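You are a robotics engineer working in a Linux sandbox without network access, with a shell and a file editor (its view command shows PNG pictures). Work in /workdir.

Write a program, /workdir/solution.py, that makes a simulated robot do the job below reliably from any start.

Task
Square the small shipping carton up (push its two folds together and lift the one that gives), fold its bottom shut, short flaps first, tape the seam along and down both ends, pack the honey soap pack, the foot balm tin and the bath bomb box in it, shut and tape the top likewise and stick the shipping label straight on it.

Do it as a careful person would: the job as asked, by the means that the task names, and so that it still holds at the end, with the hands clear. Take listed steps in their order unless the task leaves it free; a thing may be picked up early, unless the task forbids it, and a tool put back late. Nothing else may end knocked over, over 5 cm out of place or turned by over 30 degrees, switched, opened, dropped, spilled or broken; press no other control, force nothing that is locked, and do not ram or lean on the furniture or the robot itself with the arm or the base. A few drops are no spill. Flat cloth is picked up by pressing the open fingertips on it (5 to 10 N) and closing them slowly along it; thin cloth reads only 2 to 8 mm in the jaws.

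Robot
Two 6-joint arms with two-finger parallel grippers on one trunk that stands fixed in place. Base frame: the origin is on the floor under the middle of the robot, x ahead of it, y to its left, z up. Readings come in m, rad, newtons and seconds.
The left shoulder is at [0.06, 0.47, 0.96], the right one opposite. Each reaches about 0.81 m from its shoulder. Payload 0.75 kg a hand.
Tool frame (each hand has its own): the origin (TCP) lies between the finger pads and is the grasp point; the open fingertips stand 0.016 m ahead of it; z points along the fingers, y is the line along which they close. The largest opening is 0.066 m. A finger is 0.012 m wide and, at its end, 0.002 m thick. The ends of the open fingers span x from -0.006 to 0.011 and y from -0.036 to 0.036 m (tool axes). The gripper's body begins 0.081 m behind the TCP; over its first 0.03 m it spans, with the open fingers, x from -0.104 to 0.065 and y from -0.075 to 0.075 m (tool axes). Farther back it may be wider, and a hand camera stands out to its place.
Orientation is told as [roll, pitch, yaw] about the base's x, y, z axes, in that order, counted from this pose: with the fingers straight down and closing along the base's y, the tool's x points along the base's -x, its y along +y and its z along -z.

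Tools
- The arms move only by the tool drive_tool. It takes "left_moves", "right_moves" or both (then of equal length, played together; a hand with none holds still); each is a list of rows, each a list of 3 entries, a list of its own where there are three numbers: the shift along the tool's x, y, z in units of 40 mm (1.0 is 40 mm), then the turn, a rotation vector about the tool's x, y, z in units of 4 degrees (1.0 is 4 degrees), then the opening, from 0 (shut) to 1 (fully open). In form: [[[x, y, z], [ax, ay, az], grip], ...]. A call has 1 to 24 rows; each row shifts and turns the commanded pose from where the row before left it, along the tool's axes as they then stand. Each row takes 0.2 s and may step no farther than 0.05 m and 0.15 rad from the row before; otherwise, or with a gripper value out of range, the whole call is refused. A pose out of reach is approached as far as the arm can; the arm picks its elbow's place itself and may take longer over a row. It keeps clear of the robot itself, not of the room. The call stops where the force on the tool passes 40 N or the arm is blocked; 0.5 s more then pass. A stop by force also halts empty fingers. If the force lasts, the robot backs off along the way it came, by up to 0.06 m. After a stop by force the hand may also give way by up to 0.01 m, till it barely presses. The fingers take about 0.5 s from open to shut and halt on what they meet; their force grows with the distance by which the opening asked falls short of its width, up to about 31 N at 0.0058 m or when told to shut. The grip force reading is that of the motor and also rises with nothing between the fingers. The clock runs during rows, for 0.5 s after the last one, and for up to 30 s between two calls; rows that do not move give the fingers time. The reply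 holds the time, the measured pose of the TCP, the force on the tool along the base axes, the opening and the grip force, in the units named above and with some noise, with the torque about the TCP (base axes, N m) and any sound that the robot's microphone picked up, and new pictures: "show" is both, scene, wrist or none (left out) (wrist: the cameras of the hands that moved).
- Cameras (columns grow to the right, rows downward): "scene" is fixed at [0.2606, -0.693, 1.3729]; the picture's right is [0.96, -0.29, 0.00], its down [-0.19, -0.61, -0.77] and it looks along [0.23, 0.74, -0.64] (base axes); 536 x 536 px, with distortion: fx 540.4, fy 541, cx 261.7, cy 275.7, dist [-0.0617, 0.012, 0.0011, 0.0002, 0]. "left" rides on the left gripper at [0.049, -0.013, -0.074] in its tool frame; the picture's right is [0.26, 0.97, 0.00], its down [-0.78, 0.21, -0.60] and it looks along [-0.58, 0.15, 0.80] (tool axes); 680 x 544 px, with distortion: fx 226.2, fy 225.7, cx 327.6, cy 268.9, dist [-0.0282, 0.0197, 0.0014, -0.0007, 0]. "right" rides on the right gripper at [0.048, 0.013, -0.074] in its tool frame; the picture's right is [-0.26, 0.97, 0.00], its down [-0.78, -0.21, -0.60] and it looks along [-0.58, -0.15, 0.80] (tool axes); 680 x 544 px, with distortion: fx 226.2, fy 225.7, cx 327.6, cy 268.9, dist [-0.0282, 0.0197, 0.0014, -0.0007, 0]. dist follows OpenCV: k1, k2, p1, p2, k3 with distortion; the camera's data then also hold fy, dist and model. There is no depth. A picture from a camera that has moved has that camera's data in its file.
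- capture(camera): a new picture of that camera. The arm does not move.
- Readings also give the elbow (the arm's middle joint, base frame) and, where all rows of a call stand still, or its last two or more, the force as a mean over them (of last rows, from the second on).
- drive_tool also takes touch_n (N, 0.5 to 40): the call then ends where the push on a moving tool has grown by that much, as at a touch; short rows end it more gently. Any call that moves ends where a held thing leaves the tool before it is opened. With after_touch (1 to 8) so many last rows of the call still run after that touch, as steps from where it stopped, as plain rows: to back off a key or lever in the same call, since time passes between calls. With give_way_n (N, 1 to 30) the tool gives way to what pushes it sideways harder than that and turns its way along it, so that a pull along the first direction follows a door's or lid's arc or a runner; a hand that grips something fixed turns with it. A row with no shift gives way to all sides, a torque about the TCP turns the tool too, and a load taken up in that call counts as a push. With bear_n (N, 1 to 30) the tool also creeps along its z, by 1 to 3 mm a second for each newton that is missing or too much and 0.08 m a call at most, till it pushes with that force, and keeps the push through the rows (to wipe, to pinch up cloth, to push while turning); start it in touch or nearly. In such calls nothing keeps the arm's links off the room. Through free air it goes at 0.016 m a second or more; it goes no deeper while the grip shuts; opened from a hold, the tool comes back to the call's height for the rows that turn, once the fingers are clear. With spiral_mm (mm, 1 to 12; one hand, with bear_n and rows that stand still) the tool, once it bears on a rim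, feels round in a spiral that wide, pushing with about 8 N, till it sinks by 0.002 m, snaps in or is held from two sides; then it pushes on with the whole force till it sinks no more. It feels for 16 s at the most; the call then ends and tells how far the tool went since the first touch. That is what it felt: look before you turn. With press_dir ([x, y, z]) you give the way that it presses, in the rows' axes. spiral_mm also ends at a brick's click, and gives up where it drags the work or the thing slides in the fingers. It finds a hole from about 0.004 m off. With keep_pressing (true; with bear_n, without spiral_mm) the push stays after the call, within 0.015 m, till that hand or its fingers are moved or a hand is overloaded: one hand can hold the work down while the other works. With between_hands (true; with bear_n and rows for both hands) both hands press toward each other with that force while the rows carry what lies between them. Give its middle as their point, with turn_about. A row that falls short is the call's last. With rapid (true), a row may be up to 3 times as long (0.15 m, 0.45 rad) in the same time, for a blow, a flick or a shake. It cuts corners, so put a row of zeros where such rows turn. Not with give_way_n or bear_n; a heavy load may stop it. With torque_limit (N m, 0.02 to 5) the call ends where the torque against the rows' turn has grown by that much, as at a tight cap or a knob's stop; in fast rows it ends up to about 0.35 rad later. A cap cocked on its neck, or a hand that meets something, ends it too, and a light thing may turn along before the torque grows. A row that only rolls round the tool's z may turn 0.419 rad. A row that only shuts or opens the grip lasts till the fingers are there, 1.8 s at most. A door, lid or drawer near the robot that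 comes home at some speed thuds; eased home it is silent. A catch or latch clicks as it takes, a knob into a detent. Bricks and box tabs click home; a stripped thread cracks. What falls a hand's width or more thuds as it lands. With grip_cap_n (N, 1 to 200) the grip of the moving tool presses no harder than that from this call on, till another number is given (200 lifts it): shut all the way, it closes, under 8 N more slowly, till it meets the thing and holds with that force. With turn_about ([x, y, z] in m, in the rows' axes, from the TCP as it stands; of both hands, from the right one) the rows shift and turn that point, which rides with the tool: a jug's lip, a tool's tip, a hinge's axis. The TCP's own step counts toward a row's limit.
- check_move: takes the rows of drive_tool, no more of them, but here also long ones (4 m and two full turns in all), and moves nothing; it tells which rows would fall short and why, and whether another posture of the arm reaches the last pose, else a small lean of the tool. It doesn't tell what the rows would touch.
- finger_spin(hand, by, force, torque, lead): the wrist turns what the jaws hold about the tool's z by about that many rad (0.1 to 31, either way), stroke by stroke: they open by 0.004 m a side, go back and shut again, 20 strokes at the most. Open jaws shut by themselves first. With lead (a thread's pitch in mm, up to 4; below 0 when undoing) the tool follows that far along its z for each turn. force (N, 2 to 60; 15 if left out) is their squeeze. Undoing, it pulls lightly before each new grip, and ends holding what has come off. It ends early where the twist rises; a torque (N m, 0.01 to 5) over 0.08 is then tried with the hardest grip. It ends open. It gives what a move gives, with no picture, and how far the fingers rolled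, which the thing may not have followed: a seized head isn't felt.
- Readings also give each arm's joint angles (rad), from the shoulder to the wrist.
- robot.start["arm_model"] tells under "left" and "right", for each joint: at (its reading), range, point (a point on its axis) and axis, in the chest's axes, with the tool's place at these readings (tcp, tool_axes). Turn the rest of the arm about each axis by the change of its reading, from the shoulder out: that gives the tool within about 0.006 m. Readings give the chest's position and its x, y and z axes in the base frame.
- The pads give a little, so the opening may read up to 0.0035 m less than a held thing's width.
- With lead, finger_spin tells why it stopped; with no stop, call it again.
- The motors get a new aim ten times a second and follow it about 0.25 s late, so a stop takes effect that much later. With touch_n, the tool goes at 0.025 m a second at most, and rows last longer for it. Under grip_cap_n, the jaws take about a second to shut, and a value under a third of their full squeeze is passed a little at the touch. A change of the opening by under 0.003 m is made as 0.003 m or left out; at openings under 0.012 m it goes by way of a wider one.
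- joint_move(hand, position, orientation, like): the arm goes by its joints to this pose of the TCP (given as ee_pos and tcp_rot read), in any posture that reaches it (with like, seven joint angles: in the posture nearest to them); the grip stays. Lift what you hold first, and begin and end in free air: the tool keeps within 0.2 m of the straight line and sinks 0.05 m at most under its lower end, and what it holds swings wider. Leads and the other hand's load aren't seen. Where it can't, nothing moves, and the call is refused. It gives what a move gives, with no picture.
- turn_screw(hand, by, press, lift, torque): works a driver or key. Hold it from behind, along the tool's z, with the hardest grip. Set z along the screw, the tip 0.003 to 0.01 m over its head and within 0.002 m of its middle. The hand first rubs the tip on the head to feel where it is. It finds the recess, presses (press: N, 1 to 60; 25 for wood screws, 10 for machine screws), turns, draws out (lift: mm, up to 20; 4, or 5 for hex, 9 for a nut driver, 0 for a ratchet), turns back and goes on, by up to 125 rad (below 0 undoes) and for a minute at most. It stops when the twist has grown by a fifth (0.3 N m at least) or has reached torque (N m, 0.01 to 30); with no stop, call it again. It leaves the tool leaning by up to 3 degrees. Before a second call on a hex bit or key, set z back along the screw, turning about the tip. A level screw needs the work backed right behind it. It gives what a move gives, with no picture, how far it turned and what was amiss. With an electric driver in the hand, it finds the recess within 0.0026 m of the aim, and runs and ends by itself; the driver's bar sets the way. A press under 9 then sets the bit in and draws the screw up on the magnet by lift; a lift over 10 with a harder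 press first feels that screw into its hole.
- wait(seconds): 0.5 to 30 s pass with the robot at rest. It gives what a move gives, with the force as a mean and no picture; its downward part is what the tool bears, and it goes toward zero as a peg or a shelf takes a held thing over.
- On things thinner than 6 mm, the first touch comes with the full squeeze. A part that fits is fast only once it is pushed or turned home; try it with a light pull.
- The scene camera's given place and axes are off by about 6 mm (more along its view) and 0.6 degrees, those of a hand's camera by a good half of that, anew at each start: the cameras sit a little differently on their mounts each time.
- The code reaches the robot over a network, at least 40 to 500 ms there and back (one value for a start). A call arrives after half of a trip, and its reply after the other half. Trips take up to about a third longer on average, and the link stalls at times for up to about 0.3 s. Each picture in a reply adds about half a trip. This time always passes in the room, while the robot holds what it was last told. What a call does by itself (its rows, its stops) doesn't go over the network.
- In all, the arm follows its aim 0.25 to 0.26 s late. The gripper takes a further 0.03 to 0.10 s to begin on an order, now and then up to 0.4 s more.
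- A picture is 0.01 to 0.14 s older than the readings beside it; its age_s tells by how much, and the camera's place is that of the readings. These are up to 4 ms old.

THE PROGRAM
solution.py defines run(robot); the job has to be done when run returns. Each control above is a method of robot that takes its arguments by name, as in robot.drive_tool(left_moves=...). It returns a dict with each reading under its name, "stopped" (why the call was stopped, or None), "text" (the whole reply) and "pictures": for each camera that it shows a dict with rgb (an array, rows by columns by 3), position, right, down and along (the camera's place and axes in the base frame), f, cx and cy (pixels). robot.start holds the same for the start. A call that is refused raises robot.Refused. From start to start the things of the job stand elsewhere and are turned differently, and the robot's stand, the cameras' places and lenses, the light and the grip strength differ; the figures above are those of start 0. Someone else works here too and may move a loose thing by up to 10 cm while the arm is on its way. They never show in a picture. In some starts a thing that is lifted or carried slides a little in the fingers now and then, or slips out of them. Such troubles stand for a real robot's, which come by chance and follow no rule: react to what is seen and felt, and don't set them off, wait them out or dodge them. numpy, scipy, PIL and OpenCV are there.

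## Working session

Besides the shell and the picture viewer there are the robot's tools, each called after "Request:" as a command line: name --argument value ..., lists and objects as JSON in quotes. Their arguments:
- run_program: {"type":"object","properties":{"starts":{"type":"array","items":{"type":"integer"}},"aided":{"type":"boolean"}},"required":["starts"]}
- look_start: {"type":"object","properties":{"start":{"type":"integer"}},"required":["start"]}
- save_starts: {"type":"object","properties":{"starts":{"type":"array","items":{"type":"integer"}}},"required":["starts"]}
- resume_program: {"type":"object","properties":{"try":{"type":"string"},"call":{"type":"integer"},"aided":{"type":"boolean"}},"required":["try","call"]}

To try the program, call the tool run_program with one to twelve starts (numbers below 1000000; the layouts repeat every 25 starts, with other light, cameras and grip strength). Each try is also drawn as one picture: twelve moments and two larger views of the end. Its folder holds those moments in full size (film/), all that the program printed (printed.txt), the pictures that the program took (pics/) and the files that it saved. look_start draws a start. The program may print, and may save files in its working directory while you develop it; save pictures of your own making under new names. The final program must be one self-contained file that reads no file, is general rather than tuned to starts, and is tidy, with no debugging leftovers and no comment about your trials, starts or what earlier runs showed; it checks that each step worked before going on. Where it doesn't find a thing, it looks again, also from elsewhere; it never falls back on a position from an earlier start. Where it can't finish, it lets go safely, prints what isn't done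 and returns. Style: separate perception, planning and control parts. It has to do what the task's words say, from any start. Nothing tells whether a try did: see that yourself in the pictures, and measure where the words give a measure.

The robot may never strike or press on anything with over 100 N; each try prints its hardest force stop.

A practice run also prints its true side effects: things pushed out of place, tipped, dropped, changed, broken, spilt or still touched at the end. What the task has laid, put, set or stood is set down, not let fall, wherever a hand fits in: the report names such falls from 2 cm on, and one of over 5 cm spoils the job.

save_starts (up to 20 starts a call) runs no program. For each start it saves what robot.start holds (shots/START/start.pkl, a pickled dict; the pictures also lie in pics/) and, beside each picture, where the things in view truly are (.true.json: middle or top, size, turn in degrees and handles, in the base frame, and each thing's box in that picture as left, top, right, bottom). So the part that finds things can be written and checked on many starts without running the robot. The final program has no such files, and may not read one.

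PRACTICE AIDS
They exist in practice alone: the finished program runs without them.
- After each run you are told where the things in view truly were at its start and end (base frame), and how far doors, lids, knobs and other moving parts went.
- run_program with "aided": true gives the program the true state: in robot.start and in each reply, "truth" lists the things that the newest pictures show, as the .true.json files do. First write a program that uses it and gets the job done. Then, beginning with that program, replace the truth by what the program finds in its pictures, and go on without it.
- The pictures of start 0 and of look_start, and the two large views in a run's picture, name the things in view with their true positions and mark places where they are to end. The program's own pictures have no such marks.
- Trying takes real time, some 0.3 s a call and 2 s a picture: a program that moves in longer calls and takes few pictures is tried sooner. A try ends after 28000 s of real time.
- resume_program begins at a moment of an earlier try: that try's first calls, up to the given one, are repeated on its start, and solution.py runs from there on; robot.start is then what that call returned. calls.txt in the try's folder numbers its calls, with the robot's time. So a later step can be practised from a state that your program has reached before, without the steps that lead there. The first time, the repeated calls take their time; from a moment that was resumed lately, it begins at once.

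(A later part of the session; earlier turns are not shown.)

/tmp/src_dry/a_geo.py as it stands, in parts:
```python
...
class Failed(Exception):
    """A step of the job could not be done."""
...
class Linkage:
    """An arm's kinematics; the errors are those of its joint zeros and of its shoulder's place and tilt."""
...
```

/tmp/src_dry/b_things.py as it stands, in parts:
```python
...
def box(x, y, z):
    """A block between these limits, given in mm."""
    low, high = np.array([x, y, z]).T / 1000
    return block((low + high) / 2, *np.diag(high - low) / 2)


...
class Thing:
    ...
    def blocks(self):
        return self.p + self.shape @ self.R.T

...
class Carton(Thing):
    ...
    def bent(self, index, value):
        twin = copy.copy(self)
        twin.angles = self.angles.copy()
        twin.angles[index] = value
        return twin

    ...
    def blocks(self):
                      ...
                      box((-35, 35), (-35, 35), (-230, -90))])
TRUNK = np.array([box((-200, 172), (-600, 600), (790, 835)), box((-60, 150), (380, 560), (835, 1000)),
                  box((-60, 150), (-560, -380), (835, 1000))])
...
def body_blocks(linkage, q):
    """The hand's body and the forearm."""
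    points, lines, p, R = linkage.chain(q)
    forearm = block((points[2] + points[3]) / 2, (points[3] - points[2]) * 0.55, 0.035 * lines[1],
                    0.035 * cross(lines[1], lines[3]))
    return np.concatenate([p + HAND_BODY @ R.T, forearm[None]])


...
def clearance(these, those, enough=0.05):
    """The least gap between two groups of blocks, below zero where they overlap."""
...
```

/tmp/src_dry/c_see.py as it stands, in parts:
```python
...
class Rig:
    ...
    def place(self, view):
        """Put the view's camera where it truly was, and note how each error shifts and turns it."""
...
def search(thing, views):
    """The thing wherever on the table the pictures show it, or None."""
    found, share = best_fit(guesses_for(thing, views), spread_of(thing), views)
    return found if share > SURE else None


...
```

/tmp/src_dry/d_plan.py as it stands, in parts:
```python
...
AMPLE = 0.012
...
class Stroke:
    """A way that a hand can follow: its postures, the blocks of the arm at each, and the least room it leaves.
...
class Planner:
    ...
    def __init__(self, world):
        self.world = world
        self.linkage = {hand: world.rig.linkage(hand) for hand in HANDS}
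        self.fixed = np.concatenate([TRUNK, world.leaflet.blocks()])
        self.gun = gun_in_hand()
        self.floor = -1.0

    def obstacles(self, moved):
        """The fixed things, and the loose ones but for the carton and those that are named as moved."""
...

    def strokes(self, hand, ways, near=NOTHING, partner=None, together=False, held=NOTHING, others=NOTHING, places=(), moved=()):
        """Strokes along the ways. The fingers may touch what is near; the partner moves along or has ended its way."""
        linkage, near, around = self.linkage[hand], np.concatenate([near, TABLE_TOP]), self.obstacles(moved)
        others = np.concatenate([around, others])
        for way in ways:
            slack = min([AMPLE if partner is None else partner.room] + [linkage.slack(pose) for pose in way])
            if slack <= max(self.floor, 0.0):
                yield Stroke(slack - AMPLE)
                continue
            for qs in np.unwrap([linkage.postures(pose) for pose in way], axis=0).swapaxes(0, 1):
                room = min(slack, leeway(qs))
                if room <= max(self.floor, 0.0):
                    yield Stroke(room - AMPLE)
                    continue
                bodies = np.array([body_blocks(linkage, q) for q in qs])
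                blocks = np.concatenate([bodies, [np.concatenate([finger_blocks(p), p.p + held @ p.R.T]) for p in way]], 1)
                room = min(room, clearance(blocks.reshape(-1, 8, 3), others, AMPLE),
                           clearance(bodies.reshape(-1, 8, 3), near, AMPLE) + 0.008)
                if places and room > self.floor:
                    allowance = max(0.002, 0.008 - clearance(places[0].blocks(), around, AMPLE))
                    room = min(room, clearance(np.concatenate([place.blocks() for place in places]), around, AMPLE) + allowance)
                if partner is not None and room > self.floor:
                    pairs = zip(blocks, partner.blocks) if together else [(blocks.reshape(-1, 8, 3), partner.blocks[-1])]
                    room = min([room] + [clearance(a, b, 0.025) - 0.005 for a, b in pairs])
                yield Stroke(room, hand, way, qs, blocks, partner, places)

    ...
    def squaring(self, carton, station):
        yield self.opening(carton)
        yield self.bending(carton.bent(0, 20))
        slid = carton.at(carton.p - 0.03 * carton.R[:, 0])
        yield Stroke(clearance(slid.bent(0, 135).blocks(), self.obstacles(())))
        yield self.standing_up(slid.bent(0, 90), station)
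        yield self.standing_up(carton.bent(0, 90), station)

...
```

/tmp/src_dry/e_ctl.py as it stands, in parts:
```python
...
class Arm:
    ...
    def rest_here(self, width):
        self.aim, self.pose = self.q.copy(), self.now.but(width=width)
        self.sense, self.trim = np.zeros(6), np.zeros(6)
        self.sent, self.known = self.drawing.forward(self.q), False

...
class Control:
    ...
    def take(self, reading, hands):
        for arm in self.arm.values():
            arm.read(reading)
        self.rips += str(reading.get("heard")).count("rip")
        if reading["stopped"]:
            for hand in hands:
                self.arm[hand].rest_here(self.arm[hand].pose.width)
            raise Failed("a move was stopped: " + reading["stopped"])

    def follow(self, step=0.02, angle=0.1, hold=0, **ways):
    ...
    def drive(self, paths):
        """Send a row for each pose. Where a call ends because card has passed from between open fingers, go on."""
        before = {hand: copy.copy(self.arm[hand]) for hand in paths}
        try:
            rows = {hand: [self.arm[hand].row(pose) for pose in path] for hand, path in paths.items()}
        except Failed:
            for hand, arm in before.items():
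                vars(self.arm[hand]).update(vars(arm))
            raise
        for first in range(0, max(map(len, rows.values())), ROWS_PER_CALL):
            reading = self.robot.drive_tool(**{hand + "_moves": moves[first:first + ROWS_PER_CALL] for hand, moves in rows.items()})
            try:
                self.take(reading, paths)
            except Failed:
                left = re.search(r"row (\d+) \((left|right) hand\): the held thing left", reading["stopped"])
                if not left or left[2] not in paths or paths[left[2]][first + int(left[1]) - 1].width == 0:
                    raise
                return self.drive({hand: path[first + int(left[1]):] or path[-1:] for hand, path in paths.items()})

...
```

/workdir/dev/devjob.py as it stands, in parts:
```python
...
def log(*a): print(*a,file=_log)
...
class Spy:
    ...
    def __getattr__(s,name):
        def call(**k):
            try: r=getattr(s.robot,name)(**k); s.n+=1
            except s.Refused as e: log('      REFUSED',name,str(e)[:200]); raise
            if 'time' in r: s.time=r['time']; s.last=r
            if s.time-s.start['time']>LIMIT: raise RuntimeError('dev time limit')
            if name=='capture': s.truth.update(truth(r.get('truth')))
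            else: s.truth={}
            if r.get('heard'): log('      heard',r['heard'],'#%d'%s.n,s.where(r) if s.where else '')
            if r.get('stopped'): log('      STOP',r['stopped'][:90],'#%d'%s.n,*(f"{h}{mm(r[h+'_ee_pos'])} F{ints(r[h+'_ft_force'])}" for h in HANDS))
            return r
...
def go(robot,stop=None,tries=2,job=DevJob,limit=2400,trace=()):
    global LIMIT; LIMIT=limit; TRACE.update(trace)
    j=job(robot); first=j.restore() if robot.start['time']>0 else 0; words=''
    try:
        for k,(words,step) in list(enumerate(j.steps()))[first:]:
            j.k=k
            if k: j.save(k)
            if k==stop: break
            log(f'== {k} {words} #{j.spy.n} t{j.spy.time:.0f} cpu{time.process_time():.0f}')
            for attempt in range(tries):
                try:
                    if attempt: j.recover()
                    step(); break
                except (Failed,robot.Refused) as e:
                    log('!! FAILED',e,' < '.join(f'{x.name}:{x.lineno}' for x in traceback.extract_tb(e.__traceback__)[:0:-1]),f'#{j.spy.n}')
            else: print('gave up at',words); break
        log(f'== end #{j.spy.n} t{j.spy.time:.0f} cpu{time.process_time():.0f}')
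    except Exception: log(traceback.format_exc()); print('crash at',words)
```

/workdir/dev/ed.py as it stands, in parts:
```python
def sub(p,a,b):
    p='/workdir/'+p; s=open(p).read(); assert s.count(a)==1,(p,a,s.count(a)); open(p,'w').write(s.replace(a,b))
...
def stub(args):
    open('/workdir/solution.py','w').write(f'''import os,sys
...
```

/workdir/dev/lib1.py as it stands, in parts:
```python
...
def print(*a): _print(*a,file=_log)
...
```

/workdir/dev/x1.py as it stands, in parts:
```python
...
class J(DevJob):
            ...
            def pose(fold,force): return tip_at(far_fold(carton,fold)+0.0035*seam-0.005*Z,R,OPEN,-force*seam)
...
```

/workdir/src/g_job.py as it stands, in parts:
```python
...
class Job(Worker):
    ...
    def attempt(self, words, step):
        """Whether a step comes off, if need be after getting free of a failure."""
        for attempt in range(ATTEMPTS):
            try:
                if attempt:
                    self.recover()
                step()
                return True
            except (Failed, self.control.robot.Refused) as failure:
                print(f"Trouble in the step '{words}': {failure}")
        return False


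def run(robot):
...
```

```bash
cd /workdir && grep -B1 -A0 "ready for open_out" runs/072_start5/log.txt | grep confirm | cut -c1-75; grep -A6 "ready for open_out" runs/072_start5/log.txt | grep "locate" | cut -c1-75; echo; for s in 0 1 2 4 7 8 9 12 13 18 20; do grep -B1 -A7 "ready for open_out" runs/072_start$s/log.txt | grep "confirm\|locate" | head -2 | cut -c1-70 | tr '\n' ' '; echo; done
```

```text
  confirm #274 t498 carton [331 -254 745] az-103.4 [0 0 -1 -0 3] err[4 -0 -
  confirm #303 t549 carton [317 -279 745] az-101.2 [0 -0 -1 -0 3] err[4 -0 
  confirm #378 t680 carton [331 -254 745] az-98.6 [0 -0 -1 -0 3] err[4 -0 -
  confirm #457 t815 carton [330 -252 744] az-99.5 [0 -1 -1 0 4] err[4 -1 -2
  confirm #567 t991 carton [330 -252 744] az-101.2 [0 -1 -1 0 3] err[4 -0 -
  confirm #638 t1111 carton [330 -251 744] az-99.4 [0 -2 -1 0 3] err[4 0 -2
  confirm #692 t1208 carton [336 -272 744] az-98.6 [-0 -1 -1 1 3] err[4 -0 
  locate #295 t536 carton [317 -278 745] az-100.9 [0 -0 -1 -0 3] err[4 1 -1
  locate #324 t587 carton [303 -300 745] az-96.7 [0 -0 -1 -0 3] err[5 1 -1]
  locate #396 t714 carton [321 -270 745] az-96.3 [1 -0 -1 -0 4] err[4 1 -1]
  locate #478 t853 carton [318 -270 745] az-95.2 [0 -1 -1 0 3] err[4 1 -2]~
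  locate #588 t1029 carton [316 -269 745] az-99.3 [0 -1 -1 0 3] err[4 1 -2]
  locate #659 t1150 carton [318 -269 744] az-95.3 [0 -2 -1 1 3] err[4 1 -2]
  locate #712 t1244 carton [331 -266 765] az-98.9 [16 -1 -1 1 2] err[3 0 -2

  confirm #221 t390 carton [453 -120 747] az-95.7 [1 2 1 2 2] err[-7 -   locate #241 t424 carton [451 -117 769] az-96.3 [19 2 1 2 3] err[-6 - 

  confirm #225 t391 carton [384 -232 747] az-99.8 [1 1 -0 -1 2] err[-1   locate #244 t428 carton [381 -223 768] az-100.3 [18 1 -1 -1 3] err[- 
  confirm #201 t326 carton [436 -259 746] az-83.6 [1 1 0 0 0] err[-0 -   locate #220 t359 carton [432 -249 767] az-82.9 [17 1 -0 0 1] err[-1  



  confirm #233 t407 carton [384 -224 747] az-102.6 [1 0 -1 -0 2] err[-   confirm #266 t457 carton [384 -224 746] az-102.6 [1 -0 -1 -0 3] err[ 

  confirm #301 t508 carton [364 -173 746] az-93.0 [1 3 0 3 1] err[-3 2   locate #319 t541 carton [362 -167 767] az-93.6 [18 3 0 3 1] err[-2 1 
```

```bash
cd /workdir && PYTHONPATH=dev python3 - <<'EOF'
from ed import *
sub('src/b_things.py','box((-200, 172), (-600, 600), (790, 835))','box((-200, 172), (-600, 600), (770, 835))')
sub('src/d_plan.py','''        yield Stroke(clearance(slid.bent(0, 135).blocks(), self.obstacles(())))
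''','''        shapes = [place.bent(0, fold).blocks() for place in (carton, slid) for fold in (20, 60, 100, 135)]
        yield Stroke(clearance(np.concatenate(shapes), self.obstacles(())) - 0.004)
''')
sub('src/d_plan.py','''                if places and room > self.floor:
''','''                if room > self.floor and clearance(bodies.reshape(-1, 8, 3), TRUNK) < 0.04:
                    room = min(room, self.granted(hand, qs))
                if places and room > self.floor:
''')
sub('src/d_plan.py','''    def strokes(self, hand, ways,''','''    def granted(self, hand, postures):
        """The room to the trunk as the robot reckons it from its uncorrected readings; it refuses to go where there is none."""
        return clearance(np.concatenate([body_blocks(Linkage(hand), q) for q in postures]), TRUNK, AMPLE) - self.wariness

    def strokes(self, hand, ways,''')
sub('src/d_plan.py','''        self.floor = -1.0

    def obstacles''','''        self.floor, self.wariness = -1.0, 0.0

    def obstacles''')
sub('src/d_plan.py','TRUNK, AMPLE) - self.wariness','TRUNK) - self.wariness')
sub('src/e_ctl.py','''        if reading["stopped"]:
            for hand in hands:
                self.arm[hand].rest_here(self.arm[hand].pose.width)
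            raise Failed("a move was stopped: " + reading["stopped"])
''','''        trouble = reading["stopped"] or "".join(re.findall(".*out of reach.*", reading["text"]))
        if trouble:
            for hand in hands:
                self.arm[hand].rest_here(self.arm[hand].pose.width)
            raise Failed("a move was stopped: " + trouble)
''')
sub('src/e_ctl.py','''            except Failed:
                left = re.search(r"row (\\d+) \\((left|right) hand\\): the held thing left", reading["stopped"])''','''            except Failed as failure:
                left = re.search(r"row (\\d+) \\((left|right) hand\\): the held thing left", str(failure))''')
sub('src/g_job.py','''                print(f"Trouble in the step '{words}': {failure}")
''','''                print(f"Trouble in the step '{words}': {failure}")
                if self.plan and "robot's body" in str(failure):
                    self.plan.wariness += 0.006
''')
sub('dev/devjob.py',"            if r.get('stopped'):","            if 'out of reach' in r.get('text',''): log('      SHORT',re.findall('.*out of reach.*',r['text']))\n            if r.get('stopped'):")
sub('dev/devjob.py',"                    log('!! FAILED'","                    if j.plan and \"robot's body\" in str(e): j.plan.wariness+=0.006\n                    log('!! FAILED'")
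stub("stop=4,tries=1")
EOF
grep -n "text" dev/mock.py | head; cat dev/dry.py | head -70
```

```text
12:        r={'stopped':None,'text':'','time':s.t}; s.calls+=1
"""kinematic dry run of the whole job with belief as perception"""
import sys; sys.path.insert(0,'/workdir/dev')
from mock import *
from worlds import world
import f_work,g_job,traceback
from g_job import *
def f(c): return f'({c.middle[0]*100:.0f},{c.middle[1]*100:.0f}'+(f',{c.azimuth:.0f})' if c.name=='carton' else ')')
class Dry(Job):
    def look(s,*c): s.control.robot.pics+=len(c); return []
    def survey(s):
        s.rest(*HANDS); s.world=world(s.layout); s.plan=Planner(s.world); s.choose_stations()
    def check_grip(s,*a): pass
    def move_good(s,name,p): r=super().move_good(name,p); s.log.append(name[:2]+f(r)); return r
    def drag(s,k): super().drag(k); s.log.append('drag'+f(k.places[-1]))
    def lug(s,k): super().lug(k); s.log.append(('two' if k.partner else 'lug')+f(k.places[-1]))
    def clamp(s,k): super().clamp(k); s.log.append('clamp'+f(k.places[-1]))
f_work.locate=lambda g,v:g[0]; f_work.confirm=lambda t,v:t; g_job.gun_in_view=lambda g,h,v:g; g_job.untaped=lambda c,v:0; g_job.confirm=f_work.confirm; g_job.shows_inside=lambda *a:True
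def one(n):
    m=Mock(n); j=Dry(m); m.control=j.control; j.layout=n; j.log=[]; t0=time.time()
    try:
        for words,step in j.steps():
            t1=time.time(); step(); j.log.append('|'+(f'{time.time()-t1:.0f}s' if time.time()-t1>15 else ''))
        res='OK'
    except Exception as e:
        res=f'FAIL {words}: {e} '+'<'.join(f'{x.name}:{x.lineno}' for x in traceback.extract_tb(e.__traceback__)[:0:-1])+' carton'+f(j.carton)
    pickle.dump((j.world,j.arrangement,j.folding_station,j.packing_station),open(f'/tmp/w{n}.pkl','wb'))
    print(n,res,f'cpu {time.time()-t0:.0f} sim {m.t:.0f}','S'+f(j.folding_station),'P'+f(j.packing_station),'' if 'Q' in sys.argv else ' '.join(j.log),flush=True)
if __name__=='__main__':
    import multiprocessing as mp
    mp.Pool(2).map(one,[int(a) for a in sys.argv[1:] if a.isdigit()] or range(25),1)
```

```bash
cd /workdir && export OMP_NUM_THREADS=1 && (timeout 1500 python3 dev/dry.py Q > /tmp/dry.txt 2>&1 &) ; sleep 1; echo started
```

```text
started
```

Request:
resume_program --try "072_start5" --call 280 --aided true

```text
start 5: the program ran to its end; ended at 770 s after 162 calls; force stops 0; side effects: none; picture: runs/083_start5/film.png
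truly, at the start (base frame, m): small shipping carton middle [0.416, -0.253, 0.742], turned -110.0 degrees; honey soap pack middle [0.484, -0.078, 0.754], turned -1.0 degrees; small shipping carton inside top [0.374, -0.238, 0.818], turned -110.0 degrees; foot balm tin middle [0.418, 0.122, 0.756], turned -98.0 degrees; bath bomb box middle [0.357, -0.032, 0.761], turned 17.0 degrees; shipping label middle [0.572, 0.047, 0.815], turned -107.0 degrees; small shipping carton back top flap middle [0.449, -0.424, 0.751], turned to 0.0 degrees (shut 90.0, open 0.0); small shipping carton back wall middle [0.365, -0.394, 0.751], turned to 178.0 degrees (shut 90.0, open 0.0); small shipping carton front top flap middle [0.5, -0.283, 0.742], turned to 0.0 degrees (shut 90.0, open 0.0); small shipping carton left top flap middle [0.508, -0.249, 0.748], turned to 0.0 degrees (shut 90.0, open 0.0); small shipping carton left wall middle [0.428, -0.22, 0.748], turned to 2.0 degrees (shut 90.0, open 0.0); small shipping carton back bottom flap middle [0.281, -0.364, 0.751], turned to 0.0 degrees (shut 90.0, open 0.0); small shipping carton left bottom flap middle [0.348, -0.191, 0.748], turned to 0.0 degrees (shut 90.0, open 0.0); label feeder middle [0.597, 0.04, 0.777], turned -107.0 degrees; small shipping carton front bottom flap middle [0.332, -0.223, 0.742], turned to 0.0 degrees (shut 90.0, open 0.0); leaflet middle [0.758, -0.426, 0.873], turned -97.0 degrees
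truly, at the end (base frame, m): small shipping carton middle [0.318, -0.195, 0.866], turned -40.0 degrees; honey soap pack middle [0.389, 0.325, 0.754], turned 157.0 degrees; small shipping carton inside top [0.367, -0.136, 0.911], turned -40.0 degrees; foot balm tin middle [0.492, 0.349, 0.756], turned -86.0 degrees; bath bomb box middle [0.593, 0.347, 0.761], turned -13.0 degrees; shipping label middle [0.572, 0.047, 0.815], turned -107.0 degrees; small shipping carton front bottom flap middle [0.318, -0.194, 0.955], turned to 0.4 degrees (shut 90.0, open 0.0); small shipping carton left bottom flap middle [0.292, -0.074, 0.951], turned to 1.3 degrees (shut 90.0, open 0.0); small shipping carton back bottom flap middle [0.436, -0.096, 0.955], turned to 0.0 degrees (shut 90.0, open 0.0); small shipping carton right bottom flap middle [0.462, -0.217, 0.951], turned to 0.0 degrees (shut 90.0, open 0.0); small shipping carton left wall middle [0.291, -0.073, 0.866], turned to 79.5 degrees (shut 90.0, open 0.0); small shipping carton back wall middle [0.436, -0.096, 0.866], turned to 100.5 degrees (shut 90.0, open 0.0); small shipping carton right wall middle [0.462, -0.217, 0.866], turned to 79.5 degrees (shut 90.0, open 0.0); small shipping carton front top flap middle [0.318, -0.194, 0.778], turned to 0.2 degrees (shut 90.0, open 0.0); small shipping carton left top flap middle [0.291, -0.073, 0.782], turned to 0.3 degrees (shut 90.0, open 0.0); small shipping carton back top flap middle [0.436, -0.096, 0.778], turned to 0.0 degrees (shut 90.0, open 0.0)
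truly, parts that move: small shipping carton back top flap turns from 90 (shut) to 0 (open) degrees: 0 at the start, 0 to 0 on the way, 0 at the end; small shipping carton back wall turns from 90 (shut) to 0 (open) degrees: 178 at the start, 45.2 to 178 on the way, 100.5 at the end; small shipping carton front top flap turns from 90 (shut) to 0 (open) degrees: 0 at the start, 0 to 0.2 on the way, 0.2 at the end; small shipping carton left top flap turns from 90 (shut) to 0 (open) degrees: 0 at the start, 0 to 0.4 on the way, 0.3 at the end; small shipping carton left wall turns from 90 (shut) to 0 (open) degrees: 2 at the start, 2 to 134.8 on the way, 79.5 at the end; small shipping carton back bottom flap turns from 90 (shut) to 0 (open) degrees: 0 at the start, 0 to 0.3 on the way, 0 at the end; small shipping carton left bottom flap turns from 90 (shut) to 0 (open) degrees: 0 at the start, 0 to 2.5 on the way, 1.3 at the end; small shipping carton front bottom flap turns from 90 (shut) to 0 (open) degrees: 0 at the start, 0 to 0.4 on the way, 0.4 at the end
```

```bash
cd /workdir; cut -c1-150 runs/083_start5/log.txt | grep -v "drag\|press"; cat /tmp/dry.txt
```

```text
restored /workdir/runs/082_start5/state.pkl 280 2
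== 2 square the carton up #280 t508 cpu1
  confirm #289 t522 carton [332 -255 745] az-103.4 [0 0 -1 -0 3] err[5 -0 -1]~3 true fold 2.0 [0 0 -0 0] [0 0 -0 0] yaw -103.0 tilt 0 agree 0.95 0s
  ready for bring #290 right room 12 to [347 -257 745] -97
  locate #303 t540 carton [327 -256 745] az-91.3 [0 -0 -1 -0 3] err[4 -0 -1]~2 true fold 2.0 [0 0 ? 0] [0 0 ? 0] yaw -91.0 tilt 0 agree 0.95 1s
  confirm #311 t552 carton [327 -255 746] az-91.2 [1 -0 -1 -0 3] err[4 2 -1]~2 true fold 2.0 [0 0 ? 0] [0 0 ? 0] yaw -91.0 tilt 0 agree 0.95 0s
  ready for bring #314 right room 12 to [336 -262 746] -97
  locate #327 t574 carton [344 -272 745] az-95.2 [0 -0 -1 -0 3] err[4 0 -2]~2 true fold 2.0 [0 0 ? 0] [-0 0 ? 0] yaw -95.0 tilt 0 agree 0.95 1s
  confirm #335 t584 carton [344 -271 745] az-95.1 [0 -0 -1 -0 3] err[4 1 -1]~3 true fold 2.0 [0 0 0 0] [-0 0 0 0] yaw -95.0 tilt 0 agree 0.97 0s
  ready for square_up #341 right room 12 
    open_out:41 #342 R[323 -478 758] lag[2 -1 1] a0.5 w65.9 F[-1 0 1] L[363 -64 757] lag[-1 -2 -0] a0.3 w65.9 F[-0 2 4]
    open_out:44 #345 R[324 -479 757] lag[1 -0 0] a0.5 w65.9 F[-1 1 -2]
    open_out:45 #348 R[324 -481 807] lag[0 0 2] a0.6 w65.9 F[-2 2 -1] L[358 -74 756] lag[4 3 -0] a0.3 w65.9 F[-2 3 6]
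    open_out:46 #349 L[364 -66 792] lag[-1 -1 0] a0.5 w65.9 F[2 -4 -1] R[323 -482 848] lag[1 1 0] a0.6 w65.9 F[-0 0 -2]
  locate #357 t620 carton [338 -264 766] az-95.4 [17 -0 -1 -0 3] err[3 0 -2]~3 true fold 18.7 [0 0 0 0] [0 0 0 0] yaw -95.0 tilt 0 agree 0.97 1s
  confirm #369 t634 carton [339 -263 766] az-95.5 [17 -0 -1 -0 3] err[4 1 -2]~2 true fold 18.7 [0 0 0 0] [0 0 0 0] yaw -95.0 tilt 0 agree 0.84 0s
  ready for square_up #375 right room 12 
    bend:52 #376 R[321 -435 799] lag[1 0 -0] a0.3 w65.9 F[1 1 1] L[360 -59 756] lag[-2 -2 1] a0.4 w65.9 F[-3 3 3]
    bend:56 #379 R[328 -366 867] lag[1 -1 -1] a0.4 w65.9 F[-0 -3 -2] L[360 -65 756] lag[-2 -1 0] a0.5 w65.9 F[-1 7 6]
    bend:57 #380 R[338 -274 901] lag[-0 0 1] a0.3 w65.9 F[-1 -4 8] L[361 -60 757] lag[-3 -0 -2] a0.3 w65.9 F[3 1 1]
    bend:59 #382 L[372 59 916] lag[-2 0 -2] a0.3 w65.9 F[3 -1 0]
    bend:60 #384 R[339 -247 950] lag[1 1 1] a0.2 w65.9 F[0 -0 -2]
  locate #392 t678 carton [346 -193 818] az-95.9 [81 0 -1 -0 2] err[4 1 1]~1 true fold 80.6 [0 0 0 0] [0 0 0 0] yaw -96.0 tilt 0 agree 0.88 2s
== 3 stand it up #392 t678 cpu16
  confirm #399 t700 carton [346 -193 818] az-95.8 [81 0 -1 -0 2] err[4 1 1]~1 true fold 80.6 [0 0 0 0] [0 0 0 0] yaw -96.0 tilt 0 agree 0.83 0s
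  ready for bring #402 left room 3 to [410 -185 818] -100
    lug:241 #403 L[248 -78 842] lag[2 -0 -0] a0.3 w35.9 F[0 4 2]
    lug:241 #404 L[249 -79 841] lag[1 1 1] a0.4 w2.4 F[-0 1 1]
    lug:242 #405 L[322 -63 841] lag[1 1 0] a0.2 w2.4 F[0 0 2]
    lug:244 #406 L[322 -63 841] lag[1 -0 1] a0.4 w36.5 F[1 -3 0]
    lug:245 #407 L[280 -61 841] lag[3 3 0] a0.7 w36.5 F[0 -4 -1]
  locate #415 t722 carton [419 -188 818] az-100.0 [80 1 1 0 2] err[5 1 0]~1 true fold 80.5 [0 0 0 1] [0 0 0 0] yaw -100.0 tilt 0 agree 0.89 1s
  confirm #423 t735 carton [420 -189 818] az-100.6 [80 1 1 0 2] err[5 0 0]~1 true fold 80.5 [0 0 0 1] [0 0 0 0] yaw -100.0 tilt 0 agree 0.79 0s
  ready for stand_up #426 left room 12 to [370 -139 866] -41
    lug:241 #427 L[313 -155 891] lag[0 -1 1] a0.5 w35.9 F[-1 2 2]
    lug:241 #428 L[314 -156 891] lag[-1 -1 1] a0.6 w2.4 F[-1 4 1]
    lug:242 #430 L[420 -82 978] lag[-2 -1 -1] a0.5 w2.4 F[1 -1 1]
    lug:244 #431 L[420 -82 976] lag[-2 -1 1] a0.5 w36.5 F[1 0 1]
    lug:245 #432 L[420 -82 1016] lag[-1 -2 1] a0.3 w36.5 F[-0 -0 -0]
  locate #442 t768 carton [380 -145 866] az-40.2 [80 2 6 3 1] err[3 0 0]~1 true fold 79.5 [0 0 0 1] [0 0 ? 0] yaw -40.0 tilt 90 agree 0.94 1s
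== end #442 t768 cpu34
0 OK cpu 22 sim 1266 S(46,-2,-58) P(43,5,-63) 
1 OK cpu 34 sim 1324 S(41,-2,-65) P(40,3,-46) 
2 OK cpu 25 sim 1300 S(42,-2,-45) P(38,2,-60) 
3 OK cpu 33 sim 1342 S(41,-2,-65) P(41,4,-45) 
5 OK cpu 27 sim 1300 S(39,-2,-50) P(37,1,-45) 
4 OK cpu 69 sim 1410 S(43,-6,-84) P(40,8,-90) 
6 OK cpu 30 sim 1316 S(42,-2,-45) P(38,2,-60) 
8 OK cpu 26 sim 1300 S(44,-3,-48) P(42,5,-60) 
7 OK cpu 34 sim 1389 S(42,-2,-45) P(38,2,-60) 
10 FAIL square the carton up: the carton cannot be brought into reach bring:276<square_up:26 carton(37,-28,-77) cpu 24 sim 119 S(36,-5,-45) P(34,-2,-46) 
11 OK cpu 30 sim 1277 S(39,-2,-50) P(37,1,-45) 
9 OK cpu 67 sim 1422 S(46,-2,-58) P(43,5,-63) 
12 OK cpu 28 sim 1276 S(44,-3,-48) P(42,5,-60) 
13 OK cpu 28 sim 1294 S(42,-2,-45) P(38,2,-60) 
14 OK cpu 28 sim 1316 S(39,-2,-50) P(37,1,-45) 
15 OK cpu 36 sim 1295 S(44,-3,-48) P(42,5,-60) 
16 OK cpu 40 sim 1351 S(41,-2,-65) P(41,4,-45) 
17 OK cpu 37 sim 1302 S(40,-2,-50) P(37,2,-45) 
19 OK cpu 33 sim 1334 S(38,-2,-50) P(36,1,-46) 
18 OK cpu 50 sim 1450 S(40,-5,-65) P(37,2,-75) 
20 OK cpu 27 sim 1304 S(47,-2,-66) P(45,7,-60) 
21 OK cpu 33 sim 1338 S(46,-1,-86) P(49,11,-30) 
22 OK cpu 47 sim 1334 S(36,-5,-55) P(32,-1,-60) 
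24 OK cpu 32 sim 1328 S(47,-2,-66) P(45,7,-60) 
```

```bash
cd /workdir && cat /tmp/dry.txt | tail -40 && wc -l src/*.py
```

```text
0 OK cpu 22 sim 1266 S(46,-2,-58) P(43,5,-63) 
1 OK cpu 34 sim 1324 S(41,-2,-65) P(40,3,-46) 
2 OK cpu 25 sim 1300 S(42,-2,-45) P(38,2,-60) 
3 OK cpu 33 sim 1342 S(41,-2,-65) P(41,4,-45) 
5 OK cpu 27 sim 1300 S(39,-2,-50) P(37,1,-45) 
4 OK cpu 69 sim 1410 S(43,-6,-84) P(40,8,-90) 
6 OK cpu 30 sim 1316 S(42,-2,-45) P(38,2,-60) 
8 OK cpu 26 sim 1300 S(44,-3,-48) P(42,5,-60) 
7 OK cpu 34 sim 1389 S(42,-2,-45) P(38,2,-60) 
10 FAIL square the carton up: the carton cannot be brought into reach bring:276<square_up:26 carton(37,-28,-77) cpu 24 sim 119 S(36,-5,-45) P(34,-2,-46) 
11 OK cpu 30 sim 1277 S(39,-2,-50) P(37,1,-45) 
9 OK cpu 67 sim 1422 S(46,-2,-58) P(43,5,-63) 
12 OK cpu 28 sim 1276 S(44,-3,-48) P(42,5,-60) 
13 OK cpu 28 sim 1294 S(42,-2,-45) P(38,2,-60) 
14 OK cpu 28 sim 1316 S(39,-2,-50) P(37,1,-45) 
15 OK cpu 36 sim 1295 S(44,-3,-48) P(42,5,-60) 
16 OK cpu 40 sim 1351 S(41,-2,-65) P(41,4,-45) 
17 OK cpu 37 sim 1302 S(40,-2,-50) P(37,2,-45) 
19 OK cpu 33 sim 1334 S(38,-2,-50) P(36,1,-46) 
18 OK cpu 50 sim 1450 S(40,-5,-65) P(37,2,-75) 
20 OK cpu 27 sim 1304 S(47,-2,-66) P(45,7,-60) 
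21 OK cpu 33 sim 1338 S(46,-1,-86) P(49,11,-30) 
22 OK cpu 47 sim 1334 S(36,-5,-55) P(32,-1,-60) 
24 OK cpu 32 sim 1328 S(47,-2,-66) P(45,7,-60) 
23 OK cpu 86 sim 1405 S(34,1,-35) P(33,2,-50) 
   171 src/a_geo.py
   254 src/b_things.py
   462 src/c_see.py
   441 src/d_plan.py
   335 src/d_ways.py
   225 src/e_ctl.py
   276 src/f_work.py
   378 src/g_job.py
  2542 total
```

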